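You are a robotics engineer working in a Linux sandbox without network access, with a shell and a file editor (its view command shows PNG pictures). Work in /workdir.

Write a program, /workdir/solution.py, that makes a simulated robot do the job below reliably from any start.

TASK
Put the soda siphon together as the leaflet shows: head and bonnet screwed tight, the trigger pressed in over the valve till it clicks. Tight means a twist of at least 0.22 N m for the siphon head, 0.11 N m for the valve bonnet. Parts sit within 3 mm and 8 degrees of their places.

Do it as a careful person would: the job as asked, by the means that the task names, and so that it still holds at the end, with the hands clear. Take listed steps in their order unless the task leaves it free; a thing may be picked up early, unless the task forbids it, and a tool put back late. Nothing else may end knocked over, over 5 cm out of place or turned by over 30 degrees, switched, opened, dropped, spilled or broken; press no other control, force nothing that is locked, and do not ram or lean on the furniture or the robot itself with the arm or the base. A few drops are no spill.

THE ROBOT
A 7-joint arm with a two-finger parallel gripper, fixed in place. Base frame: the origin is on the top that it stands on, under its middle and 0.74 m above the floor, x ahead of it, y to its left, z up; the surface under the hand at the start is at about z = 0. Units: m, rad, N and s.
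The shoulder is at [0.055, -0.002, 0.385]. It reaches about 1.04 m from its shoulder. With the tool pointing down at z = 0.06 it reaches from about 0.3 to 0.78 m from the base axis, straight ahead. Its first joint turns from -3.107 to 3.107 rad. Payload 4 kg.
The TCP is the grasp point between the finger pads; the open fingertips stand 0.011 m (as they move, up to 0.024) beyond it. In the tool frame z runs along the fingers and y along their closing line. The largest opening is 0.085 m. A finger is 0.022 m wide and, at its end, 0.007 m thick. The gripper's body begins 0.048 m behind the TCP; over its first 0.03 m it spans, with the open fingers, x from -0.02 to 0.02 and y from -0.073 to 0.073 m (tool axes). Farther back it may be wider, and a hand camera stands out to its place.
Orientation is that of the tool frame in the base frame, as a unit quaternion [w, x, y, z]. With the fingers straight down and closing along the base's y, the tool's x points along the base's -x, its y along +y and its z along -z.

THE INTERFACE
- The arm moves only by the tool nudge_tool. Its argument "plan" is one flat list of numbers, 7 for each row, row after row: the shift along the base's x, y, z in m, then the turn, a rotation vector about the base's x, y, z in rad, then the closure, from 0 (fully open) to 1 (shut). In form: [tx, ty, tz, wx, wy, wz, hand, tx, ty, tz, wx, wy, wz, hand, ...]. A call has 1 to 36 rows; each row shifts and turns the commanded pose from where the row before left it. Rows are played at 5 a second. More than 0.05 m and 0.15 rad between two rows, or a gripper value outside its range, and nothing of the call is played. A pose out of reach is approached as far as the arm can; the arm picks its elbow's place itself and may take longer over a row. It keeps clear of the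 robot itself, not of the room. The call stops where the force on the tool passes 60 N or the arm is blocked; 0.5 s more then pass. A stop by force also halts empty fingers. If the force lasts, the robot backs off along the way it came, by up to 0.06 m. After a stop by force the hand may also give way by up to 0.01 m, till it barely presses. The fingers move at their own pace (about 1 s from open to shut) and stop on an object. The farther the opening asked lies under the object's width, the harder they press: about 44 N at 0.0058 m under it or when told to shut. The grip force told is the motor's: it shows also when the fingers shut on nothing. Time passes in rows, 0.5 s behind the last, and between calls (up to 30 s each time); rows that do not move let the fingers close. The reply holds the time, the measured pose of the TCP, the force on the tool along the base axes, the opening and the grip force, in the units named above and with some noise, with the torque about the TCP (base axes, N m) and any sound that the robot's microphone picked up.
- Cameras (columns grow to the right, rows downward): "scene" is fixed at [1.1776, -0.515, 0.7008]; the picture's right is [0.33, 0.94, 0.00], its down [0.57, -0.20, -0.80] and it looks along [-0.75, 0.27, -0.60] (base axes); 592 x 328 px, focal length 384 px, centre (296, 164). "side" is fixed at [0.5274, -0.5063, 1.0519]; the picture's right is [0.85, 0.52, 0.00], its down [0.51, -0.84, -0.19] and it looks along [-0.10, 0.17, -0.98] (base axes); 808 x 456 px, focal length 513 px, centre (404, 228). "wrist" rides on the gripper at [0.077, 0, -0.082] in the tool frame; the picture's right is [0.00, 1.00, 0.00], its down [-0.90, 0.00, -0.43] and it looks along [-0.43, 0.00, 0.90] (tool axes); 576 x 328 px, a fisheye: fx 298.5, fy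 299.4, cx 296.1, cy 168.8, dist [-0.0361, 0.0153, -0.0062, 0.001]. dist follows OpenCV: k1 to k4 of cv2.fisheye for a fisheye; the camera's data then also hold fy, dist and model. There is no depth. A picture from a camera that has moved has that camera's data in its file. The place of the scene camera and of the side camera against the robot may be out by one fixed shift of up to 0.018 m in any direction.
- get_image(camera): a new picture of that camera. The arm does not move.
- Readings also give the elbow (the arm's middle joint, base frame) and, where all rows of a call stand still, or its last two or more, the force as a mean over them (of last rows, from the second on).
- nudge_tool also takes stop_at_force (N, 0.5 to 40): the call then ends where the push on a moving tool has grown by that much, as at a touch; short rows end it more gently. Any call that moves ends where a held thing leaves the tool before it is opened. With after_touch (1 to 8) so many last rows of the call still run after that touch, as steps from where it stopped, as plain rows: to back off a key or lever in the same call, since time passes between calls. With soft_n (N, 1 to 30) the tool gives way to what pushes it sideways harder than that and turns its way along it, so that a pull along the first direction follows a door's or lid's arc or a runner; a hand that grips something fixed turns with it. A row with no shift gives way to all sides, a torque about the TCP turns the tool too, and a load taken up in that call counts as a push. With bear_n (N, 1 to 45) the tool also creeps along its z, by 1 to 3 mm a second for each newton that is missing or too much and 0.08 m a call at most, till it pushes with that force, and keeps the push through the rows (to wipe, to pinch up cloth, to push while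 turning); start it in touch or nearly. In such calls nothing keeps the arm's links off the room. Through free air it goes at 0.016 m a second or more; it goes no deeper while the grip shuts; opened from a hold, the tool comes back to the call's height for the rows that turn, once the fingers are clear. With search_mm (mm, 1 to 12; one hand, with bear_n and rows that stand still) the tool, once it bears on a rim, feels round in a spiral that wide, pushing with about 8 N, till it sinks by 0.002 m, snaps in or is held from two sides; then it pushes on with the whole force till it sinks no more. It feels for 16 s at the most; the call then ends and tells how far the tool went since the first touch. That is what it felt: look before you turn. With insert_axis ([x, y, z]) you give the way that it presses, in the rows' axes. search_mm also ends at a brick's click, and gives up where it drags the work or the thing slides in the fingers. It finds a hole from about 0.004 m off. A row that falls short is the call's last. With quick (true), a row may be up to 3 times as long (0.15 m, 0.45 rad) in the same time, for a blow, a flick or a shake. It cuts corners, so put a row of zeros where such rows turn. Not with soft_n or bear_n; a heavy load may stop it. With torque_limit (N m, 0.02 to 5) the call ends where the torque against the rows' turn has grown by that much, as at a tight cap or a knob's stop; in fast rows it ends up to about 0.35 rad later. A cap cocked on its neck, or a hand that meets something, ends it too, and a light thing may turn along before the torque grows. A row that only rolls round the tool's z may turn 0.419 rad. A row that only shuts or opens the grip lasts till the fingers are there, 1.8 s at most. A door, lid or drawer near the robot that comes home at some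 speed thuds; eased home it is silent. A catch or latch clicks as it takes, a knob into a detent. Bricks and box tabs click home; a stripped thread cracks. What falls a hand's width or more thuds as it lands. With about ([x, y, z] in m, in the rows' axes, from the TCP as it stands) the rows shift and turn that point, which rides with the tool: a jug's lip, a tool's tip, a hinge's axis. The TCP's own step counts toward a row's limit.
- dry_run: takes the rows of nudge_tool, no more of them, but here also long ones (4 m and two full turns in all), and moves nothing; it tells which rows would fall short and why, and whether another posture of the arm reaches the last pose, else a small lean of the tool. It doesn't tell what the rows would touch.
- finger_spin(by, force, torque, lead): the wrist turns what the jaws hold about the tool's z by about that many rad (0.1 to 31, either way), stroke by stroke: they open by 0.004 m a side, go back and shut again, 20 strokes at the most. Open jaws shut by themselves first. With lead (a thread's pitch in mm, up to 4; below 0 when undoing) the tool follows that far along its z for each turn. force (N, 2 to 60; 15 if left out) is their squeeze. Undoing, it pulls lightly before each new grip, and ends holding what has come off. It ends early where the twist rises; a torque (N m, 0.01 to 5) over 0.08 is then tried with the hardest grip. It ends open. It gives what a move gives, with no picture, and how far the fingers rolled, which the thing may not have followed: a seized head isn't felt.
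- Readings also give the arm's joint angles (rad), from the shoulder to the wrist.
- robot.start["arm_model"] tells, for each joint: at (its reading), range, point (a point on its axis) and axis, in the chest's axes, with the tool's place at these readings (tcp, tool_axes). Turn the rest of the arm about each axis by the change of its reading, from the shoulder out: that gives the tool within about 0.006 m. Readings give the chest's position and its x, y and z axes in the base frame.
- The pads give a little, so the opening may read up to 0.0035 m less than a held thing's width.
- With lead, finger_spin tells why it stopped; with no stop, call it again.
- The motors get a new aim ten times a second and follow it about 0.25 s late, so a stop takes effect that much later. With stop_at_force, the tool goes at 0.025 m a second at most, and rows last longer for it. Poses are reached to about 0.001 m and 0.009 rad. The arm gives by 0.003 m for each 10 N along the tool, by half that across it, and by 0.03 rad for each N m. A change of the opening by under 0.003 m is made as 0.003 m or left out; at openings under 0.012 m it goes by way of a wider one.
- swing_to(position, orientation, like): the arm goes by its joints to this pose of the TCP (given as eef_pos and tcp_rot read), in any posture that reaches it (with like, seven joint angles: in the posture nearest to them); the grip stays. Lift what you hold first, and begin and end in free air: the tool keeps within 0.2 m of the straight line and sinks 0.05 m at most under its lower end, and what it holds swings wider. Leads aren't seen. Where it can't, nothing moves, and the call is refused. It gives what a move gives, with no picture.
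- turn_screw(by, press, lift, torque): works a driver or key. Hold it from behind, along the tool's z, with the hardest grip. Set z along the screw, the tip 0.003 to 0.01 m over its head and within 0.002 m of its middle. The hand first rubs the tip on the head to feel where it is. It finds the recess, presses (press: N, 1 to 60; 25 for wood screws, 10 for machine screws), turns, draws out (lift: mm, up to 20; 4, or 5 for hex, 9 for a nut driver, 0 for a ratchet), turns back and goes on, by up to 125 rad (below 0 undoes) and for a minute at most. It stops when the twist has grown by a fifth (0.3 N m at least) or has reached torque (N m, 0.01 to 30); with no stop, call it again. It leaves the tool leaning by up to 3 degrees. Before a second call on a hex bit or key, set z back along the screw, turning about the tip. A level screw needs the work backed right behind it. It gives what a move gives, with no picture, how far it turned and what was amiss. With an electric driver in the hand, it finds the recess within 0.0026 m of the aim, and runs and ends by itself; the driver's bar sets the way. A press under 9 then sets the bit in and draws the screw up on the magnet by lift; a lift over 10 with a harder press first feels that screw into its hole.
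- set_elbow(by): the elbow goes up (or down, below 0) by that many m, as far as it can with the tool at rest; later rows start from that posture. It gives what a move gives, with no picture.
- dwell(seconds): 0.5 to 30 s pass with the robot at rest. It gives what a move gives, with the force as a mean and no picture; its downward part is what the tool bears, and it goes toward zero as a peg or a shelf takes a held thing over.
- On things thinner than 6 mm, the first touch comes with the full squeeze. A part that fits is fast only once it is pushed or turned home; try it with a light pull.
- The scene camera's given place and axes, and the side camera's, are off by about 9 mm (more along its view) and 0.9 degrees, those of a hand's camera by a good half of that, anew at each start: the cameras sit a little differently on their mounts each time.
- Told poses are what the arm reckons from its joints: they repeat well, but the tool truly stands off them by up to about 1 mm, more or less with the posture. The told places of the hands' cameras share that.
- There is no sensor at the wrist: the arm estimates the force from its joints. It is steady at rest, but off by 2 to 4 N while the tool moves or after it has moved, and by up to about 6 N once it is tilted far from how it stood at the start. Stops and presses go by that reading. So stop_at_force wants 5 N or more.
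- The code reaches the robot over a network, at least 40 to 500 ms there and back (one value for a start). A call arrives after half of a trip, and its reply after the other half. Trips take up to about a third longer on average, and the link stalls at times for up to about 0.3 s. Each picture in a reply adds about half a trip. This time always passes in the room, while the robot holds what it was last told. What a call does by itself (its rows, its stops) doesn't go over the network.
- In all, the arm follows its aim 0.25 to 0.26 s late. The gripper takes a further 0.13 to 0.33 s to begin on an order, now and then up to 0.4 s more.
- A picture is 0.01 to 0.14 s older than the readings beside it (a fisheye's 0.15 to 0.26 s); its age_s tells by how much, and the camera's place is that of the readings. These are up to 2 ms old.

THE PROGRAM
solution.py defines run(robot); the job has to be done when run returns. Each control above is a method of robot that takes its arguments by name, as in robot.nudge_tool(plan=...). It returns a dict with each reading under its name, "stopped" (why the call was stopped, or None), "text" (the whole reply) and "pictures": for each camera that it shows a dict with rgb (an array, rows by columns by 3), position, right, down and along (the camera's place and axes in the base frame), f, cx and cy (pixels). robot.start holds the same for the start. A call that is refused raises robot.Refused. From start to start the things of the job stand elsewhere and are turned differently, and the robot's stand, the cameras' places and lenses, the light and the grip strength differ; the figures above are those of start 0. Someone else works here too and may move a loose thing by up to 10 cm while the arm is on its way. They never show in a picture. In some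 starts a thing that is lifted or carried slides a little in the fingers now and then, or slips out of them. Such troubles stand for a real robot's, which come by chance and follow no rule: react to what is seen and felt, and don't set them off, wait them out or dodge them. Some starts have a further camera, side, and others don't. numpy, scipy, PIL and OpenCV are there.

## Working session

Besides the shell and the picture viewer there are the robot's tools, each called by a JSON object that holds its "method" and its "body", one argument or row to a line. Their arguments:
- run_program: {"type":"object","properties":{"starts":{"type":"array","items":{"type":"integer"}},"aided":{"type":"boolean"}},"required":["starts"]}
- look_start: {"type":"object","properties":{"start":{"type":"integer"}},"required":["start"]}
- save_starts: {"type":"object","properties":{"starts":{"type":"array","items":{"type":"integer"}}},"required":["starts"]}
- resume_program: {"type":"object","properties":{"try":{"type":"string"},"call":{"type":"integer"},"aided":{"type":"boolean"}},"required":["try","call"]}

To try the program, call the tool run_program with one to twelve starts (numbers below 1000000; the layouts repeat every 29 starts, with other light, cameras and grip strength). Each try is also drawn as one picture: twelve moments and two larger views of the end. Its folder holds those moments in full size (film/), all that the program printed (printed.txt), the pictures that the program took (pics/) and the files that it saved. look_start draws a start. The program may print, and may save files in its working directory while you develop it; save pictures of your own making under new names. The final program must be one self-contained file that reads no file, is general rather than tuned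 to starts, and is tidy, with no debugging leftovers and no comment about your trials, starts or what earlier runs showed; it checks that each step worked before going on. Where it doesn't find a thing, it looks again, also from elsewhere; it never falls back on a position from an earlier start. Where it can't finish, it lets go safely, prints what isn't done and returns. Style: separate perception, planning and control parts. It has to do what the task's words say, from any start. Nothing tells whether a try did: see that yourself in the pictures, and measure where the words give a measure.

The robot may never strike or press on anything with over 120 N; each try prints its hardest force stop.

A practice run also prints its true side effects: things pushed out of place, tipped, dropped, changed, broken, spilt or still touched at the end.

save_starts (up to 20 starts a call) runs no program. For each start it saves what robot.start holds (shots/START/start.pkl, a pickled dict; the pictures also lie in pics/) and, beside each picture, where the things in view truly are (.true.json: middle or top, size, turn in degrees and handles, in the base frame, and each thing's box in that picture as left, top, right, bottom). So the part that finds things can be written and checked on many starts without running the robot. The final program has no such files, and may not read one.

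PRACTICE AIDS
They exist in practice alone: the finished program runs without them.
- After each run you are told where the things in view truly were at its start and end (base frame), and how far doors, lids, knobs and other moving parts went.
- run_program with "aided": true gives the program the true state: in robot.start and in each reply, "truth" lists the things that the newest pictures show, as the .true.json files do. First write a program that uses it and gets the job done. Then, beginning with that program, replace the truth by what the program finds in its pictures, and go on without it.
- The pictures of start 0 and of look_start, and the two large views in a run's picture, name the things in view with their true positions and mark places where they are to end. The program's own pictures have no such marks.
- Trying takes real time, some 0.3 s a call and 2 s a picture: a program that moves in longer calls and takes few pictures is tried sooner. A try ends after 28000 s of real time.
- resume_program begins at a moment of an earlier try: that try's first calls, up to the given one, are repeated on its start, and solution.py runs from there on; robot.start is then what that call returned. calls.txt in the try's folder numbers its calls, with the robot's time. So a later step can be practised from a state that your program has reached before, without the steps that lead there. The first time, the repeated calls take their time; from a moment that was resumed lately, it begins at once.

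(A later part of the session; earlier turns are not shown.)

```bash
cd /workdir && cat src/e3_job.py
```

```text
class Fitter:
    """Picks parts up and sets them into their places."""

    def __init__(self, arm, mover, lookout):
        self.arm, self.mover, self.lookout, self.world = arm, mover, lookout, lookout.world

    def pick(self, transfer):
        arm, grip, part = self.arm, transfer.grip, transfer.grip.part
        planned = self.world.things[part.name].pose
        arm.set_opening(grip.hold.opening)
        self.mover.travel(transfer.source @ grip.tool @ shift(0, 0, -BACK_OFF), transfer.pick_posture)
        source = self.lookout.confirm(part) @ inverse(planned) @ transfer.source
        is_low = lowest_point(source @ grip.tool, grip.hold.width) < part.shape.lowest(source) + 4 * MM
        arm.take(source @ grip.tool, grip.hold, BACK_OFF - 10 * MM, skim=is_low and grip.hold.width < 7 * MM)
        arm.grip = replace(grip, tool=centred(inverse(source) @ arm.pose, grip.hold))
        del self.world.things[part.name]
        arm.rise(transfer.lift)

    def align(self, target, base):
        """The tool pose that has the held part at a target on a base, by a fresh look at both."""
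        arm, part = self.arm, self.arm.grip.part
        view = self.lookout.view()
        held = self.lookout.held(view)
        arm.grip = replace(arm.grip, tool=inverse(held.pose) @ arm.pose)
        if part.name != "trigger":
            target = pose(turned(held.pose, rotvec_onto(held.pose[:3, 2], target[:3, 2]))[:3, :3], target[:3, 3])
        return shift(self.lookout.drift(base, [view], [held]) if base else 0 * Z) @ target @ arm.grip.tool

    def carry(self, transfer, rise, base):
        """Brings the held part over its target and lines it up. Gives the tool pose that sets it down."""
        arm = self.arm
        self.mover.travel(shift(0, 0, rise) @ transfer.target @ arm.grip.tool, transfer.place_posture)
        for _ in range(3):
            tool = self.align(transfer.target, base)
            above = shift(0, 0, rise) @ tool
            correction = separation(above, arm.pose)
            arm.move(above, step=3 * MM, turn_step=0.04)
            if correction < 2 * MM:
                break
        return tool

    def let_go(self, on_siphon):
        arm, grip = self.arm, self.arm.grip
        self.world.things[grip.part.name] = Thing(grip.part.shape, arm.held, 0 if on_siphon else 3 * MM)
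        withdraw = arm.withdraw_warily if grip.hold.overhung and on_siphon else arm.withdraw
        withdraw(grip.hold.loose, grip.way_out)

    def lay_down(self, transfer):
        """Sets the held part down on the table."""
        self.arm.feel_to(shift(0, 0, -0.5 * MM) @ self.carry(transfer, LAY_RISE, None))
        self.let_go(on_siphon=False)

    def insert(self, transfer, rise, base):
        """Lowers the held part onto a base, feeling round for the hole if it catches on the rim."""
        arm, part = self.arm, self.arm.grip.part
        is_trigger = part.name == "trigger"
        entered = part.highest - part.release if is_trigger else 4.5 * MM
        for search in (3, 4, 5):
            tool = self.carry(transfer, rise, base)
            short = arm.feel_to(shift(0, 0, -1 * MM) @ tool)
            if short > entered:
                short = arm.feel_to(shift(0, 0, -1 * MM) @ tool, force=7)
            if short > entered:
                arm.bear_down(8, 2, search_mm=search)
                short = arm.pose[2, 3] - tool[2, 3]
            if short < entered:
                if is_trigger:
                    arm.press_to_click()
                return self.let_go(on_siphon=True)
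            arm.rise(tool[2, 3] + rise - arm.pose[2, 3])
        raise Setback("it doesn't go in")


class Fastener:
    """Presses and screws home the parts that have been set on the siphon, working from straight above."""

    WRIST_LIMIT = 2.75
    HEAD_PITCH = 2 * MM
    HEAD_LEAD = radians(22)     # how far a head turns past the yaw that it was started at

    def __init__(self, arm, mover, lookout, handler):
        self.arm, self.mover, self.lookout, self.handler = arm, mover, lookout, handler
        self.planner, self.world = handler.planner, lookout.world
        self.head_started = False

    def come_over(self, point, opening, yaws, twist=0):
        """Brings the hand over a point, with room for a twist of the wrist. Gives the tool pose at the point."""
        arm, choices = self.arm, []
        for yaw in yaws:
            tool = shift(point) @ pointing_down(yaw)
            found = self.planner.posture([tool @ shift(0, 0, -BACK_OFF), tool], arm.joints)
            if found:
                choices.append((found[0] + 2 * max(0, abs(found[1][6] - twist) - self.WRIST_LIMIT), tool, found[1]))
        if not choices:
            raise Setback("it can't be reached from above")
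        _, tool, posture = min(choices, key=lambda choice: choice[0])
        arm.set_opening(opening)
        self.mover.travel(tool @ shift(0, 0, -BACK_OFF), posture)
        return tool

    def press_seal(self):
        """Pushes the seal down the tube's spigot with both fingertips, one of them on its high side."""
        arm, opening, things = self.arm, 16.5 * MM, self.world.things
        height = PARTS["seal"].seat + 2 * SEAL.half[2] + fingertip(opening)
        across = atan2(things["seal"].pose[1, 2], things["seal"].pose[0, 2]) + pi / 2
        tool = self.come_over([*things["bottle"].middle[:2], height], opening, across + circle(2))
        tool = shift(self.lookout.drift("bottle", [self.lookout.view()])) @ tool
        arm.move(shift(0, 0, 24 * MM) @ tool)
        if arm.feel_to(shift(0, 0, -2 * MM) @ tool, force=10) > 3.5 * MM:
            arm.bear_down(20, 2)
        arm.rise(BACK_OFF)

    def press_trigger(self):
        """Pushes on the trigger, over its peg, with the shut fingertips until it clicks."""
        arm, trigger = self.arm, self.world.things["trigger"]
        top = apply(trigger.pose, TRIGGER.vertices[:, 2].max() * Z)
        tool = self.come_over(top + fingertip(0) * Z, 0, yaw_of(trigger.pose) + circle(4))
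        arm.move(shift(0, 0, 12 * MM) @ tool)
        arm.feel_to(shift(0, 0, -6 * MM) @ tool)
        arm.press_to_click()
        arm.rise(BACK_OFF)

    @cached_property
    def head_start(self):
        """The yaw to start the head at, so that it ends where the trigger can be brought to its socket."""
        things, trigger, yaws = self.world.things, PARTS["trigger"], circle(24)
        side_up = np.sign(things["trigger"].pose[2, 1]) if "trigger" in things else 0
        axis, head = shift(*things["bottle"].pose[:2, 3], 0), things.get("head")
        costs = []
        for yaw in yaws:
            things["head"] = Thing(HEAD, axis @ shift(0, 0, PARTS["head"].seat) @ turn(Z, yaw), 0)
            socket = axis @ shift(0, 0, trigger.release) @ turn(Z, yaw) @ shift(TRIGGER_SOCKET)
            costs.append(self.handler.sideways_cost(trigger, socket, self.arm.joints))
        things["head"] = head
        total = 0
        for side, cost in ((1, np.array(costs)), (-1, np.roll(costs, 12))):
            total = total + (1 if side == side_up else 0.3) * (cost + 0.5 * (np.roll(cost, 1) + np.roll(cost, -1)))
        return yaws[total.argmin()] + self.HEAD_LEAD

    def head_grip(self):
        """Where the TCP is while the fingers have the head by its body."""
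        return self.world.things["head"].pose[:3, 3] + (HEAD_BODY.low + fingertip(HEAD_BODY.width)) * Z

    def aim_head(self, angle):
        """Lifts the gripped head off its thread, turns it and sets it on again."""
        arm, head, seated = self.arm, self.world.things["head"], self.arm.aim
        arm.grip = Grip(PARTS["head"], HEAD_BODY, inverse(head.pose) @ arm.pose)
        if arm.feel_to(shift(0, 0, 10 * MM) @ seated, force=12) < 3 * MM:
            head.pose = head.pose @ turn(Z, -arm.roll(angle, 0.13, torque_limit=0.6))
        arm.feel_to(pose(turned(arm.aim, rotvec_onto(arm.aim[:3, 2], -Z))[:3, :3], seated[:3, 3] - 1 * MM * Z))
        arm.grip = None

    def turn_head(self, angle, step, **options):
        """Turns the gripped head clockwise, stroke by stroke. Tells whether the twist stopped it."""
        arm, head = self.arm, self.world.things["head"]
        while angle > 0.05:
            room = self.WRIST_LIMIT + arm.joints[6]
            if room < min(angle, 1.0):
                tool = shift(self.head_grip()) @ pointing_down(yaw_of(arm.pose) + pi)
                arm.set_opening(HEAD_BODY.opening)
                arm.rise(26 * MM)
                arm.roll(-pi, 0.35)
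                arm.take(tool, HEAD_BODY, 22 * MM)
                continue
            done = arm.roll(min(room, angle), step, **options)
            height = max(head.pose[2, 3] - self.HEAD_PITCH * done / (2 * pi), PARTS["head"].seat)
            head.pose = shift(*head.pose[:2, 3], height) @ turn(Z, yaw_of(head.pose) - done)
            if "torque" in arm.stopped:
                return True
            if arm.stopped or done < 0.02:
                raise Setback(f"it doesn't turn ({arm.stopped})")
            angle -= done
        return False

    def screw_head(self):
        """Turns the head down until the twist rises, then slowly on until it is well tight."""
        arm, yaw = self.arm, yaw_of(self.world.things["head"].pose)
        amiss = 0 if self.head_started else wrap(yaw - self.head_start)
        arm.take(self.come_over(self.head_grip(), HEAD_BODY.opening, yaw + circle(2), amiss), HEAD_BODY, 22 * MM)
        with arm.withdrawing(HEAD_BODY.opening):
            if abs(amiss) > radians(9):
                self.aim_head(amiss)
            self.head_started = True
            for _ in range(4):
                if not self.turn_head(10 * pi, 0.13, bear_n=6, torque_limit=0.45):
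                    break
                if self.turn_head(0.8, 0.03, torque_limit=0.6):
                    return
            raise Setback("it doesn't come tight")

    def screw_bonnet(self):
        """Starts the bonnet with a push, then spins it until the twist has stopped two calls running."""
        arm, bonnet = self.arm, self.world.things["bonnet"]
        hold = PARTS["bonnet"].holds[0]
        point = bonnet.pose[:3, 3] + (hold.low + 2 * MM + fingertip(hold.width)) * Z
        arm.take(self.come_over(point, hold.opening, circle(8), pi), hold, 22 * MM)
        with arm.withdrawing(hold.opening):
            arm.roll(min(pi, self.WRIST_LIMIT + arm.joints[6]), 0.13, bear_n=6, torque_limit=0.45)
            stops = 0
            for _ in range(6):
                arm.spin(by=8, force=15, torque=0.18, lead=1)
                stops = stops + 1 if "torque" in arm.stopped else 0
                if stops == 2:
                    return
            raise Setback("it doesn't come tight")


class Job:
    """The steps of the leaflet."""

    TRIES, SEARCHES = 12, 2
    HEADROOM = 10 * MM
    AWKWARD = 4.5               # the cost of a transfer over which a way by the table may be the safer one

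    def __init__(self, robot):
        self.arm, self.world = Arm(robot), World()
        self.planner = Planner(Kinematics(robot.start), self.world)
        self.mover, self.handler = Mover(self.arm, self.planner), Handler(self.planner)
        self.lookout = Lookout(self.arm, self.mover, self.planner)
        self.fitter = Fitter(self.arm, self.mover, self.lookout)
        self.fastener = Fastener(self.arm, self.mover, self.lookout, self.handler)
        self.loose = list(PARTS.values())

    @property
    def base(self):
        """What the next part goes onto."""
        return "bottle" if PARTS["head"] in self.loose else "head"

    def place_of(self, part, height):
        T = self.world.things[self.base].pose
        upright = shift(*T[:2, 3], height) @ turn(Z, yaw_of(T))
        return upright @ shift(TRIGGER_SOCKET) if part.name == "trigger" else upright

    def assemble(self):
        self.mover.rise_clear()
        self.lookout.survey()
        for part in PARTS.values():
            self.mount(part)
            self.loose.remove(part)

    def mount(self, part):
        """Fits a part. Each round begins with where the part is seen to be, and takes it on from there."""
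        fasten = {"seal": self.fastener.press_seal, "head": self.fastener.screw_head,
                  "bonnet": self.fastener.screw_bonnet, "trigger": self.fastener.press_trigger}.get(part.name)
        is_screwed = part.name in ("head", "bonnet")
        at_siphon, fastenings, searches = False, 0, 0
        for _ in range(self.TRIES):
            try:
                if self.arm.grip:
                    self.put_aside()
                    at_siphon = False
                state = self.state_of(part) if at_siphon else "loose"
                is_fast = self.arm.clicked if part.name == "trigger" else fastenings or not is_screwed
                if state == "home" and is_fast:
                    return
                at_siphon = True
                if fasten and state in ("home", "set on") and (is_screwed or fastenings < 2):
                    fasten()
                    fastenings += 1
                else:
                    fastenings = 0
                    self.bring(part, seen=state != "loose")
            except Setback as setback:
                print(f"The {part.name}: {setback}.")
                at_siphon = self.may_be_on_siphon(part, setback)
                searches += isinstance(setback, Lost)
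                if searches == self.SEARCHES:
                    break
        raise Setback(f"the {part.name} couldn't be fitted")

    def may_be_on_siphon(self, part, setback):
        """Whether a part was last known near the siphon's top, or is lost altogether."""
        thing = self.world.things.get(part.name)
        if thing is None and not isinstance(setback, Dropped):
            return True
        last = thing.middle if thing else self.arm.last_drop
        return last[2] > 0.1 and distance(last[:2], self.place_of(part, 0)[:2, 3]) < 0.08

    def state_of(self, part):
        """Whether a part is home on the siphon, only set on it, askew on it or loose."""
        seat, known = self.place_of(part, part.seat), self.world.things.get(part.name)
        if known and part.name == "head":
            seat = pose(turn(Z, yaw_of(known.pose))[:3, :3], seat[:3, 3])
        thing = self.lookout.inspect(part, seat)
        if thing is None:
            return "loose"
        above_neck = max(0, PARTS["tube"].entry - part.seat) * Z * (part.name == "tube")
        offset, tilt = apply(thing.pose, above_neck) - apply(seat, above_neck), tilt_of(thing.pose)
        if hypot(*offset[:2]) > 3.5 * MM or tilt > part.most_lean or thing.pose[2, 3] > part.highest:
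            return "askew"
        if part.name not in ("seal", "trigger"):
            upright = thing.pose[:3, 3] if part.name == "head" else seat[:3, 3] + offset[2] * Z
            self.world.things[part.name] = Thing(part.shape, shift(upright) @ turn(Z, yaw_of(thing.pose)), 0)
        return "home" if offset[2] < 2 * MM and tilt < radians(7) else "set on"

    def bring(self, part, seen):
        """Takes a part to its place on the siphon, by way of the table if no one grip does for both ends."""
        place, rise = self.place_of(part, part.release), part.entry - part.release + self.HEADROOM
        targets = np.array([place @ turn(Z, yaw) for yaw in circle(1 if part.name == "trigger" else 24)])
        for _ in range(4):
            thing = self.world.things[part.name] if seen else self.lookout.locate(part, self.loose)
            costs = 0
            if part.name == "head":
                targets = shift(place[:3, 3]) @ np.array([turn(Z, self.fastener.head_start + a) for a in circle(24)])
                costs = 0.4 * (circle(24) > 0)
            direct = self.handler.transfer(part, thing.pose, targets, costs, rise, self.arm.joints)
            transfer = None
            if not direct or direct.cost > self.AWKWARD:
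                transfer = self.handler.stopover(part, thing.pose, self.free_spots(part), targets, rise, self.arm.joints)
            if direct and (not transfer or direct.cost < transfer.cost + 0.5):
                transfer = direct
            if not transfer:
                break
            try:
                self.fitter.pick(transfer)
                if transfer is direct:
                    return self.fitter.insert(transfer, rise, "bonnet" if part.name == "trigger" else self.base)
                self.fitter.lay_down(transfer)
            except Setback as setback:
                self.handler.misses[transfer.grip.style] += not isinstance(setback, Dropped)
                raise
            seen = False
        raise Setback("no way was found to take it")

    def free_spots(self, part):
        """Places on the bare table, well within reach and away from its edge, with room for a part and the hand."""
        table, bottle, spots = self.world.table, self.world.things["bottle"].pose[:3, 3], []
        for radius, azimuth in itertools.product(np.arange(0.36, 0.68, 0.03), np.arange(-1.6, 1.6, 0.06)):
            spot = radius * heading(azimuth)
            room = self.world.box_clearance(shift(spot), np.zeros((1, 3)), np.array([[0, 0, 0.2]]), (part.name,), 0.1)
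            if room > 0.04 and table.depth(spot) > 0.07 and table.bare_share(spot, 0.06) > 0.85:
                openness = room + 0.7 * min(table.depth(spot), 0.13) + 0.5 * min(distance(spot, bottle), 0.2)
                spots.append((0.5 * abs(radius - 0.52) - openness, spot))
        if not spots:
            raise Setback("there is no room on the table")
        return spaced([spot for _, spot in sorted(spots, key=lambda pair: pair[0])], 0.1)[:3]

    def put_aside(self):
        """Lays the held part down on a free spot."""
        arm = self.arm
        transfer = self.handler.laying(arm.grip, self.free_spots(arm.grip.part), arm.joints)
        if not transfer:
            raise Setback("no way was found to lay it down")
        self.fitter.lay_down(transfer)

    def leave(self):
        """Lays down whatever is held, and takes the hand clear."""
        if self.arm.grip:
            with suppress(Setback):
                self.put_aside()
        if self.arm.grip:
            with suppress(Setback), self.arm.withdrawing(self.arm.grip.hold.opening):
                self.arm.feel_to(shift(0, 0, -self.arm.grip.part.shape.lowest(self.arm.held)) @ self.arm.aim, 8 * MM)
        with suppress(Setback):
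            self.mover.rise_clear()


def run(robot):
    job = Job(robot)
    try:
        job.assemble()
        print("The siphon is put together.")
    except Setback as setback:
        print(f"Not finished: {setback}. Still to be fitted: {', '.join(part.name for part in job.loose)}.")
    job.leave()
```

```bash
cd /workdir && cp -r src bak/src_034 && cat src/a_geometry.py src/b_models.py
```

```text
"""Puts the soda siphon together: tube, seal, head, stem, spring, bonnet, trigger.

The file has five parts: geometry, the models of the things, perception, planning and control.
Poses are 4 x 4 matrices in the base frame; lengths are in m, but models are drawn in mm.
"""
import itertools
from collections import Counter
from contextlib import contextmanager, suppress
from dataclasses import dataclass, field, replace
from functools import cache, cached_property, lru_cache
from math import acos, atan2, cos, hypot, pi, radians, sin, sqrt, tan

import cv2
import numpy as np
from scipy.spatial.transform import Rotation

MM = 0.001
X, Y, Z = np.eye(3)


# ----------------------------------------------------------------------------------------------
# Geometry
# ----------------------------------------------------------------------------------------------

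def unit(v):
    v = np.asarray(v, float)
    return v / (np.linalg.norm(v, axis=-1, keepdims=True) + 1e-12)


def wrap(angle, period=2 * pi):
    return (angle + period / 2) % period - period / 2


def pose(rotation=None, position=(0, 0, 0)):
    T = np.eye(4)
    if rotation is not None:
        T[:3, :3] = rotation
    T[:3, 3] = position
    return T


def shift(*offset):
    """The pose that shifts by a vector, or by x, y and z."""
    return pose(position=np.ravel(offset))


def turn(axis, angle):
    """The pose that turns about a unit axis through the origin."""
    (x, y, z), c, s = axis, cos(angle), sin(angle)
    k = 1 - c
    return np.array([[c + x * x * k, x * y * k - z * s, x * z * k + y * s, 0],
                     [x * y * k + z * s, c + y * y * k, y * z * k - x * s, 0],
                     [x * z * k - y * s, y * z * k + x * s, c + z * z * k, 0],
                     [0, 0, 0, 1]])


def turned(T, rotvec, about=None):
    """A pose turned by a rotation vector about a point, by default its own origin."""
    about = T[:3, 3] if about is None else np.asarray(about)
    return shift(about) @ turn(unit(rotvec), np.linalg.norm(rotvec)) @ shift(-about) @ T


def inverse(T):
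    return pose(T[:3, :3].T, -T[:3, :3].T @ T[:3, 3])


def apply(T, points):
    return np.asarray(points) @ T[:3, :3].T + T[:3, 3]


def rotvec_between(A, B):
    """The rotation vector that takes pose A's axes to pose B's."""
    return cv2.Rodrigues(B[:3, :3] @ A[:3, :3].T)[0].ravel()


def rotvec_onto(a, b):
    """The least rotation that takes direction a to direction b."""
    normal = np.cross(a, b)
    angle = atan2(np.linalg.norm(normal), np.dot(a, b))
    return angle * (unit(normal) if np.linalg.norm(normal) > 1e-9 else axes_along(a)[:, 0])


def axes_along(z, x_hint=None):
    """A rotation with this z axis, its x axis as near to the hint as may be."""
    z = unit(z)
    if x_hint is None:
        x_hint = X if abs(z[0]) < 0.9 else -Z
    y = unit(np.cross(z, x_hint))
    return np.column_stack([np.cross(y, z), y, z])


def heading(angle):
    return np.array([cos(angle), sin(angle), 0.0])


def yaw_of(T):
    return atan2(T[1, 0], T[0, 0])


def tilt_of(T):
    return acos(np.clip(T[2, 2], -1, 1))


def pointing_down(yaw):
    """The tool's axes with the fingers straight down and the camera toward this heading."""
    return turn(Z, yaw) @ turn(X, pi)


def distance(a, b):
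    return float(np.linalg.norm(np.subtract(a, b)))


def separation(A, B):
    """How far apart two poses are; a turn counts by how far it moves a point 6 cm off."""
    return distance(A[:3, 3], B[:3, 3]) + 0.06 * np.linalg.norm(rotvec_between(A, B))


def circle(count):
    return np.arange(count) * 2 * pi / count


def segment_distance(points, a, b):
    t = np.clip((points - a) @ (b - a) / ((b - a) @ (b - a) + 1e-12), 0, 1)
    return np.linalg.norm(points - a - t[:, None] * (b - a), axis=1)


class Solid:
    """A convex solid through two or more like polygons, drawn in mm."""

    def __init__(self, rings, colour):
        self.rings, self.colour = np.asarray(rings, float) * MM, colour
        self.vertices = v = self.rings.reshape(-1, 3)
        n, sides = self.rings.shape[1], len(v) - self.rings.shape[1]
        every = np.arange(len(v))
        following = every - every % n + (every + 1) % n
        i, j = every[:sides], following[:sides]
        caps = [np.cross(ring[n // 3] - ring[0], ring[2 * n // 3] - ring[0]) for ring in self.rings[[0, -1]]]
        normals = unit(np.vstack([np.cross(v[j + n] - v[i], v[i + n] - v[j]), *caps]))
        on_face = np.vstack([v[:sides], v[0], v[-1]])
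        self.normals = normals * np.sign(np.sum(normals * (on_face - v.mean(0)), axis=1))[:, None]
        self.offsets = np.sum(self.normals * on_face, axis=1)
        # Each edge is its two vertices and its two faces.
        below, above = np.where(every < n, sides, every - n), np.where(every < sides, every, sides + 1)
        self.edges = np.vstack([np.c_[j, j + n, i, j], np.c_[every, following, below, above]])
        self.sharp = np.sum(self.normals[self.edges[:, 2]] * self.normals[self.edges[:, 3]], axis=1) < 0.7

    @cached_property
    def corners(self):
        """The vertices, and points along the edges, which a fisheye draws bent."""
        starts, ends = self.vertices[self.edges[:, 0]], self.vertices[self.edges[:, 1]]
        long = np.linalg.norm(ends - starts, axis=1) > 25 * MM
        return np.vstack([self.vertices, *np.linspace(starts[long], ends[long], 9)[1:-1]])

    def span(self, origins, directions):
        """Where along each ray it enters and leaves the solid; a miss enters after it leaves."""
        rate = directions @ self.normals.T
        t = (self.offsets - 0.1 * MM - origins @ self.normals.T) / np.where(np.abs(rate) < 1e-12, 1e-12, rate)
        return np.where(rate < 0, t, -np.inf).max(axis=1), np.where(rate >= 0, t, np.inf).min(axis=1)

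    def depth(self, points):
        """How far inside the solid each point lies; negative outside."""
        return (self.offsets - points @ self.normals.T).min(axis=1)

    def surface(self, spacing):
        """Points on the surface, about this far apart."""
        def between(p, q):
            return np.linspace(p, q, int(np.linalg.norm(q - p, axis=-1).max() / spacing) + 2)

        rims = np.concatenate([between(self.rings[:, i - 1], self.rings[:, i]) for i in range(self.rings.shape[1])])
        middles = [np.broadcast_to(ring.mean(0), rims[:, 0].shape) for ring in self.rings[[0, -1]]]
        bands = [middles[0], *rims.swapaxes(0, 1), middles[1]]
        points = np.concatenate([between(p, q).reshape(-1, 3) for p, q in zip(bands, bands[1:])])
        return points[np.unique(np.round(points / (0.8 * spacing)), axis=0, return_index=True)[1]]


def unit_polygon(sides):
    """A polygon that is on average as wide as the unit circle."""
    return np.array([heading(a) for a in circle(sides)]) * (1 + 1.65 / sides ** 2)


def lathe(profile, colour, x=0):
    """A turned solid about an upright axis, from pairs of height and radius."""
    return Solid([radius * unit_polygon(24) + [x, 0, z] for z, radius in profile], colour)


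def drum(z0, z1, radius, colour, x=0):
    return lathe([(z0, radius), (z1, radius)], colour, x)


def rod(start, end, radius, colour):
    rim = radius * unit_polygon(12) @ axes_along(np.subtract(end, start)).T
    return Solid([start + rim, end + rim], colour)


def block(x0, x1, y0, y1, z0, z1, colour):
    return Solid([[(x0, y0, z), (x1, y0, z), (x1, y1, z), (x0, y1, z)] for z in (z0, z1)], colour)


def slab(profile, half_width, colour):
    """A convex profile in x and z, drawn out along y."""
    return Solid([[(x, y, z) for x, z in profile] for y in (-half_width, half_width)], colour)


def round_mouth(z, radius, facing=1, x=0):
    return (radius * unit_polygon(24) + [x, 0, z]) * MM, facing * Z


def square_mouth(z, half, x=0):
    return np.array([(x + u * half, v * half, z) for u, v in ((-1, -1), (1, -1), (1, 1), (-1, 1))]) * MM, Z


class Shape:
    """A thing's model: convex solids, and the outlines of the holes in their faces."""

    def __init__(self, solids, mouths=(), spacing=3 * MM, shine=0.0):
        """The shine tells how far the colours may fall short, because the thing mirrors what is round it."""
        self.solids, self.mouths, self.spacing, self.shine = list(solids), mouths, spacing, shine
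        self.vertices = np.vstack([solid.vertices for solid in solids])
        self.middle = (self.vertices.min(0) + self.vertices.max(0)) / 2
        self.half = np.ptp(self.vertices, axis=0) / 2
        self.radius = np.linalg.norm(self.vertices - self.middle, axis=1).max()

    @cached_property
    def points(self):
        points = np.vstack([solid.surface(self.spacing) for solid in self.solids])
        return points[np.max([solid.depth(points) for solid in self.solids], axis=0) < 0.5 * MM]

    @cached_property
    def samples(self):
        """For each colour, a few evenly spread points a little under the surface."""
        chosen = [self.points[0]]
        gaps = np.full(len(self.points), np.inf)
        for _ in range(60):
            gaps = np.minimum(gaps, np.linalg.norm(self.points - chosen[-1], axis=1))
            chosen.append(self.points[gaps.argmax()])
        samples = {}
        for point in chosen:
            solid = max(self.solids, key=lambda solid: solid.depth(point[None])[0])
            inward = solid.vertices.mean(axis=0) - point
            samples.setdefault(solid.colour, []).append(point + 0.12 * inward + 1 * MM * unit(inward))
        return {colour: np.array(points) for colour, points in samples.items()}

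    def resting(self, up):
        """Its pose on a level top, with this direction of its own pointing up and its bulk over the origin."""
        T = turned(np.eye(4), rotvec_onto(unit(up), Z))
        return shift(*-apply(T, self.points.mean(axis=0))[:2], -self.lowest(T)) @ T

    def hides(self, points, eye):
        """Which points the shape hides from the eye."""
        directions = unit(eye - points)
        hidden = np.zeros(len(points), bool)
        for solid in self.solids:
            near, far = solid.span(points, directions)
            hidden |= (near < far) & (far > 0)
        return hidden

    def seen_edges(self, eye):
        """The ends of the edges that are turned to the eye: sharp ones, mouths and the silhouette."""
        starts, ends = [], []
        for solid in self.solids:
            facing = solid.normals @ eye > solid.offsets
            one, other = facing[solid.edges[:, 2]], facing[solid.edges[:, 3]]
            seen = solid.edges[(one != other) | (solid.sharp & one)]
            starts.append(solid.vertices[seen[:, 0]])
            ends.append(solid.vertices[seen[:, 1]])
        for rim, normal in self.mouths:
            if (eye - rim[0]) @ normal > 0:
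                starts.append(rim)
                ends.append(np.roll(rim, 1, axis=0))
        return np.vstack(starts), np.vstack(ends)

    def outline(self, eye, step):
        """Points on the edges that the eye sees, and the edges' directions there."""
        starts, ends = self.seen_edges(eye)
        spans = ends - starts
        lengths = np.linalg.norm(spans, axis=1)
        marks = np.arange(step / 2, lengths.sum(), step)
        edge = np.searchsorted(np.cumsum(lengths), marks)
        part = 1 - (np.cumsum(lengths)[edge] - marks) / lengths[edge]
        points = starts[edge] + part[:, None] * spans[edge]
        seen = ~self.hides(points, eye)
        return points[seen], unit(spans[edge])[seen]

    def lowest(self, T):
        return apply(T, self.vertices)[:, 2].min()


@dataclass
class Thing:
    """A shape at a pose, which may be off by the slack."""
    shape: Shape
    pose: np.ndarray
    slack: float = 1 * MM

    @property
    def middle(self):
        return apply(self.pose, self.shape.middle)

    def hides(self, points, eye):
        """Which points the thing hides from the eye."""
        sights = unit(points - eye)
        if not np.any(np.linalg.norm(np.cross(sights, self.middle - eye), axis=1) < self.shape.radius):
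            return np.zeros(len(points), bool)
        back = inverse(self.pose)
        return self.shape.hides(apply(back, points), apply(back, eye))


# ----------------------------------------------------------------------------------------------
# Models of the hand, the parts and the fixtures
# ----------------------------------------------------------------------------------------------

FULL_OPENING = 85 * MM
PAD_WIDTH, PAD_LENGTH = 22 * MM, 37.5 * MM


def fingertip(width):
    """How far the fingertips stand beyond the TCP at this opening."""
    return sqrt(0.0571 ** 2 - (width / 2 - 0.0049) ** 2) - 0.0324


def finger_blocks(narrow, wide):
    """Limits (mm, tool frame) of what the finger on the +y side and its links sweep between two openings."""
    inner, outer = narrow / 2 / MM, wide / 2 / MM
    far, near = fingertip(narrow) / MM, fingertip(wide) / MM
    knuckle = np.interp(outer, [0, 12, 42.5], [63.5, 67, 71]), np.interp(inner, [0, 42.5], [-55, -79])
    link = np.linspace((outer + 31, far - 46), knuckle, 4)[1:]
    return [(-11, 11, inner, outer + 7, near - 38, far),
            (-8, 8, inner + 7, outer + 12.5, near - 38, far - 7),
            (-14, 14, inner, outer + 20, near - 50, far - 34),
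            (-20, 20, min(inner, 8), outer + 31, -78, far - 46),
            *((-9, 9, 25, y, -96, z + 3) for y, z in link)]


def finger_shape(width):
    """The two fingers as the hand camera sees them."""
    limits = finger_blocks(width, width)
    return Shape([block(x0, x1, side * y0, side * y1, z0, z1, "black")
                  for x0, x1, y0, y1, z0, z1 in limits for side in (1, -1)])


HAND_BODY = [(-30, 30, -43, 43, -105, -48), (-40, 40, -40, 40, -155, -90), (-56, 0, -17, 17, -124, -82),
             (35, 102, -30, 30, -125, -72), (0, 83, -48, 48, -168, -120), (-46, 46, -46, 46, -310, -150)]


@lru_cache(maxsize=64)
def hand_boxes(narrow, wide):
    """Middles and half sizes of boxes, in the tool frame, that hold the whole hand."""
    finger = finger_blocks(narrow, wide)
    mirrored = [(x0, x1, -y1, -y0, z0, z1) for x0, x1, y0, y1, z0, z1 in finger]
    limits = np.reshape(finger + mirrored + HAND_BODY, (-1, 3, 2)) * MM
    return limits.mean(axis=2), np.diff(limits, axis=2)[..., 0] / 2


TUBE = Shape([drum(0, 101, 5, "white"), lathe([(101, 5), (106, 7.4), (115, 7.4)], "white"),
              drum(115, 118, 13.5, "white"), drum(118, 131.5, 6.35, "white")])
SEAL = Shape([drum(0, 4.6, 13.5, "red")], [round_mouth(4.6, 6.7), round_mouth(0, 6.7, -1)])
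HEAD = Shape([lathe([(0, 21), (20.2, 21), (30.9, 15.7)], "steel"), drum(30.9, 47.6, 15.7, "steel"),
              drum(47.6, 58, 10, "steel"), rod([10, 0, 37.3], [44.8, 0, 37.3], 3.4, "steel"),
              rod([44.8, 0, 37.3], [58.8, 0, 20.1], 3.4, "steel"), block(-39.2, -12, -7, 7, 31, 35, "steel"),
              block(-39.2, -24.4, -7.4, 7.4, 35, 48, "steel")],
             [round_mouth(0, 16.1, -1), round_mouth(58, 6.9), square_mouth(48, 5, -31.8)], shine=0.3)
HEAD_CORE = Shape(HEAD.solids[:3], HEAD.mouths[:2])
STEM = Shape([drum(0, 6.6, 6.2, "black"), drum(6.6, 45.5, 3.2, "brass")], spacing=2 * MM)
SPRING = Shape([drum(0, 23.4, 5.8, "steel")], spacing=2 * MM)
BONNET = Shape([drum(0, 21.8, 16.1, "brass")], [round_mouth(21.8, 3.7), round_mouth(0, 10, -1)], spacing=1.5 * MM)
TRIGGER = Shape([block(-3.8, 3.8, -3.6, 3.6, 0, 46.1, "black"), block(-8.8, 38.4, -6.5, 6.5, 46.1, 54.4, "black"),
                 slab([(-8.9, 54.7), (-4.8, 48.1), (-43.1, 24.7), (-47.2, 31.3)], 6.5, "black")], spacing=2 * MM)

BOTTLE = Shape([lathe([(8, 42.3), (100.3, 42.3), (119.3, 36.7), (129.8, 27), (136.4, 15.5)], "blue"),
                drum(136.4, 155, 15, "steel")], [round_mouth(155, 8)], spacing=5 * MM)
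HOLDER = Shape([block(-58.5, 58.5, -58.5, 58.5, 0, 14, "brown")], [square_mouth(14, 46.2)], spacing=4 * MM)
TUBE_BOARD = Shape([block(-89.7, 89.7, -44.6, 44.6, 0, 12, "wood"), drum(12, 72, 13.8, "wood", x=-60),
                    drum(12, 24, 9.2, "wood"), drum(24, 31, 5.4, "wood"), drum(12, 19.5, 12, "wood", x=60)],
                   [round_mouth(72, 8, x=-60), round_mouth(19.5, 7, x=60)], spacing=4 * MM)
PIN_BOARD = Shape([block(-84.6, 84.6, -44.6, 44.6, 0, 12, "wood"), drum(12, 23, 2.8, "wood", x=-55),
                   block(15.6, 34.4, -9.4, 9.4, 12, 34, "wood")], [square_mouth(34, 5, 25)], spacing=4 * MM)
LEAFLET = Shape([Solid([[(x, -94, 0), (x, 49.5, 268), (x, 92, 0)] for x in (-210.7, 210.7)], "paper")],
                spacing=12 * MM)
STAND = Shape([block(-140, 126, -126, 260, 0, 102, "black"), drum(100, 420, 60, "white", x=60)], spacing=15 * MM)
HAND_CAMERA = pose(axes_along([-0.43, 0, 0.903], Y), [0.078, 0, -0.0817])


@dataclass(eq=False)
class Hold:
    """A stretch of a part that the fingers may pinch. It runs along the z axis of its frame; sizes in m."""
    width: float            # across the grip
    low: float              # the fingers keep above this
    high: float
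    squeeze: float          # the opening asked to hold it
    opening: float          # the opening at which the fingers come
    sides: int = 24         # from how many sides the hand may come
    frame: np.ndarray = field(default_factory=lambda: np.eye(4))
    cost: float = 0
    overhung: bool = False  # whether some of the part juts out over it

    @property
    def loose(self):
        """The opening at which the fingers let go and leave."""
        return 1.15 * self.width + 3 * MM


@dataclass(eq=False)
class Part:
    """A loose part. The heights are those of its origin on the siphon's axis, in m."""
    name: str
    shape: Shape
    entry: float            # where it would first touch if it came down askew
    highest: float          # from where it can be pressed or screwed home
    release: float          # where the fingers let it go
    seat: float             # where it ends
    rests: list             # its own directions that may point up when it lies on a top
    holds: list
    is_round: bool = True
    reversible: bool = False
    most_lean: float = radians(20)      # from which it can be pressed or screwed home


def mm(*lengths):
    return [length * MM for length in lengths]


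HEAD_BODY = Hold(*mm(31.4, 34, 47.6, 0, 42), sides=2, cost=0.3)
PARTS = {part.name: part for part in [
    Part("tube", TUBE, *mm(155, 43, 40, 40), [(0, 1, 0.076)], [Hold(*mm(12.7, 119.5, 131.5, 6, 36))]),
    Part("seal", SEAL, *mm(172, 175, 164, 158), [Z, Y], [Hold(*mm(27, -1, 4.6, 24, 45))], reversible=True,
         most_lean=radians(40)),
    Part("head", HEAD, *mm(158, 152.5, 149, 143),
         [(-0.24, 0.957, -0.165), (-0.24, -0.957, -0.165), (0.13, 0.975, -0.185), (0.13, -0.975, -0.185), Z, -Z,
          (0.865, 0, 0.5)], [Hold(*mm(42, 1, 20, 33, 56), overhung=True), HEAD_BODY], is_round=False),
    Part("stem", STEM, *mm(201, 180, 177, 177), [Z, (0, 1, -0.075)], [Hold(*mm(6.6, 27.5, 45.5, 0, 24))]),
    Part("spring", SPRING, *mm(223, 187, 191, 184), [Z, Y], [Hold(*mm(12.5, 12, 23.4, 10, 30))], reversible=True),
    Part("bonnet", BONNET, *mm(223, 199, 195, 192), [Z, -Z, Y], [Hold(*mm(32, 4, 21.8, 24, 50))]),
    Part("trigger", TRIGGER, *mm(191, 188.5, 179, 179), [Y, -Y, -Z, (0.5, 0, -0.865), (0.535, 0, 0.845)],
         [Hold(*mm(8, 13.2, 44, 0, 16), sides=2, frame=turn(Z, pi / 2)),
          Hold(*mm(8.3, 12, 38, 0, 20), sides=2, frame=shift(0, 0, 50.2 * MM) @ turn(Y, pi / 2) @ turn(Z, pi / 2),
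               cost=1.0)], is_round=False)]}
TRIGGER_SOCKET = -32.1 * MM * X

FIXTURES = {"bottle": BOTTLE, "holder": HOLDER, "leaflet": LEAFLET, "tube board": TUBE_BOARD, "pin board": PIN_BOARD}
BOARDS = ("pin board", "tube board")
BOARD_TOP = 12 * MM
BOARD_SEATS = {"tube": shift(-60 * MM, 0, BOARD_TOP), "seal": shift(0, 0, 24 * MM)}
```

```bash
cd /workdir && cat src/c1_vision.py
```

```text
# ----------------------------------------------------------------------------------------------
# Perception
# ----------------------------------------------------------------------------------------------

# Each colour's middle and spread against the table's: red over green, blue over green, lightness (logs).
COLOURS = {"table": ((0, 0, -0.08), (0.013, 0.05, 0.22)),
           "wood": ((0.15, 0.04, -0.33), (0.03, 0.06, 0.25)),
           "brass": ((0.01, -0.5, -0.45), (0.06, 0.15, 0.4)),
           "steel": ((0.02, 0.33, -0.35), (0.025, 0.1, 0.35)),
           "black": ((0.03, 0.32, -1.15), (0.035, 0.13, 0.3)),
           "white": ((0.025, 0.32, -0.05), (0.025, 0.08, 0.25)),
           "paper": ((0.02, 0.37, 0.05), (0.02, 0.06, 0.25)),
           "red": ((0.7, 0.22, -0.85), (0.12, 0.08, 0.25)),
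           "blue": ((-0.34, 0.6, -0.67), (0.13, 0.13, 0.35)),
           "brown": ((0.25, 0.26, -1.1), (0.08, 0.12, 0.4))}


class View:
    """A picture and its camera. A hand camera's view also knows where the fingers were."""

    def __init__(self, picture, mount=None, fingers=None):
        self.rgb = picture["rgb"]
        self.focal = np.array([picture["f"], picture.get("fy", picture["f"])])
        self.centre = np.array([picture["cx"], picture["cy"]])
        self.bend = picture.get("dist")
        u, _, vt = np.linalg.svd(np.column_stack([picture["right"], picture["down"], picture["along"]]))
        self.told = pose(u @ vt, picture["position"])
        self.fingers, self._evidence = fingers, {}
        self.set_mount(np.eye(4) if mount is None else mount)

    def set_mount(self, mount):
        """The mount is how the camera truly sits, seen from where it is told to be."""
        self.pose = self.told @ mount
        self.eye = self.pose[:3, 3]

    def _stretch(self, angle):
        return np.polyval([*self.bend[::-1], 1], angle ** 2)

    def project(self, points):
        local = (np.asarray(points) - self.eye) @ self.pose[:3, :3]
        if self.bend is None:
            return local[..., :2] / np.maximum(local[..., 2:], 1e-6) * self.focal + self.centre
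        off_axis = np.hypot(local[..., 0], local[..., 1]) + 1e-12
        angle = np.minimum(np.arctan2(off_axis, local[..., 2]), 1.5)
        return local[..., :2] * (angle * self._stretch(angle) / off_axis)[..., None] * self.focal + self.centre

    def rays(self, pixels):
        flat = (np.asarray(pixels, float) - self.centre) / self.focal
        radius = np.linalg.norm(flat, axis=-1, keepdims=True) + 1e-12
        angle = np.arctan(radius) if self.bend is None else radius
        for _ in range(0 if self.bend is None else 5):
            angle = radius / self._stretch(angle)
        return np.concatenate([flat * np.sin(angle) / radius, np.cos(angle)], axis=-1) @ self.pose[:3, :3].T

    def on_plane(self, pixels, height):
        rays = self.rays(pixels)
        return self.eye + rays * (height - self.eye[2]) / np.minimum(rays[..., 2:], -1e-3)

    def pixel_size(self, point):
        return np.linalg.norm(point - self.eye) / self.focal[0]

    def sample(self, image, pixels, interpolation=cv2.INTER_LINEAR):
        """An image's values at a 2-D array of pixel places; zero outside."""
        places = np.clip(pixels, -50, 2000).astype(np.float32)
        return cv2.remap(image, places[..., 0], places[..., 1], interpolation)

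    def silhouette(self, solids, T, mask=None):
        mask = np.zeros(self.rgb.shape[:2], np.uint8) if mask is None else mask
        for solid in solids:
            corners = np.round(8 * np.clip(self.project(apply(T, solid.corners)), -2000, 2000)).astype(np.int32)
            cv2.fillConvexPoly(mask, cv2.convexHull(corners), 1, shift=3)
        return mask

    @cached_property
    def in_frame(self):
        """Where the picture shows anything: off its border and inside a fisheye's circle."""
        rows, columns = np.indices(self.rgb.shape[:2])
        inside = np.zeros(rows.shape, bool)
        inside[4:-4, 4:-4] = True
        return inside & ((self.bend is None) | (np.hypot(columns - self.centre[0], rows - self.centre[1]) < 300))

    @cached_property
    def unblocked(self):
        """Where the picture shows the room and not the fingers."""
        if self.fingers is None:
            return self.in_frame.astype(np.uint8)
        fingers = cv2.dilate(self.silhouette(self.fingers.shape.solids, self.fingers.pose), np.ones((3, 3), np.uint8))
        return (self.in_frame & (fingers == 0)).astype(np.uint8)

    @cached_property
    def smooth(self):
        return cv2.GaussianBlur(np.sqrt(self.rgb.astype(np.float32) / 255), (0, 0), 0.6)

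    def shows(self, points):
        return self.sample(self.unblocked, self.project(points)[None], cv2.INTER_NEAREST)[0] > 0

    @cached_property
    def hues(self):
        """The picture's colours against the table's, which is its commonest yellow."""
        logs = np.log(cv2.GaussianBlur(self.rgb.astype(np.float32), (0, 0), 0.8) + 10)
        blue = logs[..., 2] - logs[..., 1]
        hues = np.dstack([logs[..., 0] - logs[..., 1] + 0.3 * blue, blue, logs[..., 1]])
        yellow = hues[(np.abs(hues[..., 0]) < 0.17) & (blue < -0.2) & (blue > -0.75) & (hues[..., 2] > 4.3)]
        table = np.array([-0.02, -0.45, 5.2], np.float32)
        if len(yellow) > 500:
            counts, bins = np.histogram(yellow[:, 0], 34)
            table = np.median(yellow[np.abs(yellow[:, 0] - bins[counts.argmax()]) < 0.03], axis=0)
        hues -= table
        hues[..., 0] -= 0.3 * np.minimum(hues[..., 1] + 0.6, 0)
        hues[..., 1] = np.maximum(hues[..., 1], -0.6)
        return hues

    def likelihood(self, colour):
        middle, spread = np.float32(COLOURS[colour])
        return -2.5 * np.log1p(np.square((self.hues - middle) / spread) / 4).sum(axis=2) - np.log(spread).sum()

    def evidence(self, colour):
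        """For each pixel, from -1 to 1: whether it has this colour rather than a top's or some other."""
        if colour not in self._evidence:
            rivals = [self.likelihood(other) for other in ("table", "wood") if other != colour]
            evidence = np.tanh((self.likelihood(colour) - np.maximum(np.max(rivals, axis=0), 0.5)) / 2)
            if colour in ("brass", "steel", "white", "paper"):
                glare = (self.rgb[..., :2].min(axis=2) > 245) & (rivals[0] < 3)
                evidence[glare] = np.maximum(evidence[glare], 0.3)
            self._evidence[colour] = evidence
        return self._evidence[colour]


class Edges:
    """A model's edges in a view, matched to the nearest edges of the picture."""

    def __init__(self, view, thing, reach, screens=()):
        """The reach is in pixels. Screens are other things that may stand in front."""
        T = thing.pose
        step = max(1 * MM, 2.5 * view.pixel_size(thing.middle))
        points, along = thing.shape.outline(apply(inverse(T), view.eye), step)
        points, along = apply(T, points), along @ T[:3, :3].T
        if len(points):
            seen = view.shows(points)
            for screen in screens:
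                seen &= ~screen.hides(points, view.eye)
            points, along = points[seen], along[seen]
        self.points = points
        self.offsets, self.weights, self.gradients = np.zeros(0), np.zeros(0), np.zeros((0, 3))
        if len(points):
            self._match(view, along, reach)

    def _match(self, view, along, reach):
        pixels = view.project(self.points)
        across = unit(view.project(self.points + 0.1 * MM * along) - pixels)[:, ::-1] * [1, -1]
        tries = np.arange(-3 * reach - 1, 3 * reach + 1.01, 0.5)
        one, other = (view.sample(view.smooth, pixels[:, None] + (tries[:, None] + side) * across[:, None],
                                  cv2.INTER_CUBIC) for side in (0.7, -0.7))
        contrast = np.linalg.norm(one - other, axis=2)
        peak = np.zeros(contrast.shape, bool)
        peak[:, 1:-1] = (contrast[:, 1:-1] >= contrast[:, :-2]) & (contrast[:, 1:-1] > contrast[:, 2:])
        merit = peak * contrast ** 2 / (contrast ** 2 + 0.05 ** 2) * np.exp(-0.5 * (tries / reach) ** 2)
        row, best = np.arange(len(pixels)), merit.argmax(axis=1).clip(1, len(tries) - 2)
        before, at, after = (contrast[row, best + k] for k in (-1, 0, 1))
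        between = np.clip((before - after) / np.minimum(before - 2 * at + after, -1e-6), -1, 1)
        self.offsets, self.weights = tries[best] + 0.25 * between, merit[row, best]
        # How far, in pixels, an edge moves across itself for each metre that its point moves.
        self.gradients = np.stack([np.sum((view.project(self.points + 1e-5 * axis) - pixels) * across, axis=1)
                                   for axis in (X, Y, Z)], axis=1) / 1e-5

    def jacobian(self, about):
        """How the edges move with a shift of the model and a turn about a point."""
        return np.hstack([self.gradients, np.cross(self.points - about, self.gradients)])


def nudged(T, step, about):
    return shift(step[:3]) @ turned(T, step[3:], about)


def fit(thing, views, spread, reaches, screens=(), frame=None):
    """The thing, moved so that its edges meet those in the views.

    The spread tells how far its pose may be off: three shifts and three turns, in the frame
    if one is given, else along the base's axes and about the thing's middle.
    """
    frame = shift(thing.middle) if frame is None else frame
    basis, about = np.kron(np.eye(2), frame[:3, :3]) * spread, frame[:3, 3]
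    moved, so_far = thing, np.zeros(6)
    for reach in reaches:
        found = [Edges(view, moved, reach, screens) for view in views]
        J = np.vstack([edges.jacobian(about + basis[:3] @ so_far) for edges in found]) @ basis
        offsets = np.concatenate([edges.offsets for edges in found])
        weights = np.concatenate([edges.weights / max(1, edges.weights.sum() / 40) for edges in found]) / reach ** 2
        so_far += np.linalg.solve(J.T @ (J * weights[:, None]) + np.eye(6), J.T @ (weights * offsets) - so_far)
        moved = Thing(thing.shape, nudged(thing.pose, basis @ so_far, about), thing.slack)
    return moved


def edge_match(thing, views, screens=()):
    """From 0 to 1: how well the views bear out the thing's edges."""
    weights = np.concatenate([Edges(view, thing, 1, screens).weights for view in views])
    return weights.sum() / (len(weights) + 3)


def outline_contrast(shape, T, poses, view):
    """From 0 to 1, for each of some poses near T: how much of the shape's outline runs along edges of a view."""
    points, along = shape.outline(apply(inverse(T), view.eye), max(1 * MM, shape.radius / 20))
    seen = view.shows(apply(T, points))
    if not seen.any():
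        return np.zeros(len(poses))
    pixels, ahead = (view.project(ends[seen] @ np.swapaxes(poses[:, :3, :3], 1, 2) + poses[:, None, :3, 3])
                     for ends in (points, points + 0.1 * MM * along))
    across = unit(ahead - pixels)[..., ::-1] * [1.5, -1.5]
    contrast = np.linalg.norm(view.sample(view.smooth, pixels + across) - view.sample(view.smooth, pixels - across), axis=2)
    shown = view.sample(view.unblocked, pixels, cv2.INTER_NEAREST)
    edginess = shown * contrast ** 2 / (contrast ** 2 + 0.08 ** 2)
    return edginess.sum(axis=1) / (0.8 * shown.sum(axis=1) + 0.2 * seen.sum() + 3)


def calibrate(things, views, mount, reaches):
    """Finds how the hand camera sits, and moves some things that stand on the table to their true places."""
    spread = np.concatenate([[6 * MM] * 3 + [0.012] * 3] + [[0.01, 0.01, 0, 0, 0, 0.1]] * len(things))
    for reach in reaches:
        normal, pull = np.zeros((len(spread), len(spread))), np.zeros(len(spread))
        for view in views:
            view.set_mount(mount)
            for k, thing in enumerate(things, 1):
                edges = Edges(view, thing, reach, [other for other in things if other is not thing])
                J = np.zeros((len(edges.points), len(spread)))
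                J[:, :6] = -edges.jacobian(view.eye) @ np.kron(np.eye(2), view.pose[:3, :3])
                J[:, 6 * k:6 * k + 6] = edges.jacobian(thing.middle)
                weights = edges.weights / max(1, edges.weights.sum() / 40) / reach ** 2
                normal += J.T @ (J * weights[:, None])
                pull += J.T @ (weights * edges.offsets)
        pull[:6] -= np.r_[mount[:3, 3], rotvec_between(np.eye(4), mount)] / spread[:6] ** 2
        step = spread * np.linalg.solve(normal * np.outer(spread, spread) + np.eye(len(spread)), spread * pull)
        mount = mount @ nudged(np.eye(4), step[:6], np.zeros(3))
        for k, thing in enumerate(things, 1):
            thing.pose = nudged(thing.pose, step[6 * k:6 * k + 6], thing.middle)
    for view in views:
        view.set_mount(mount)
    return mount
```

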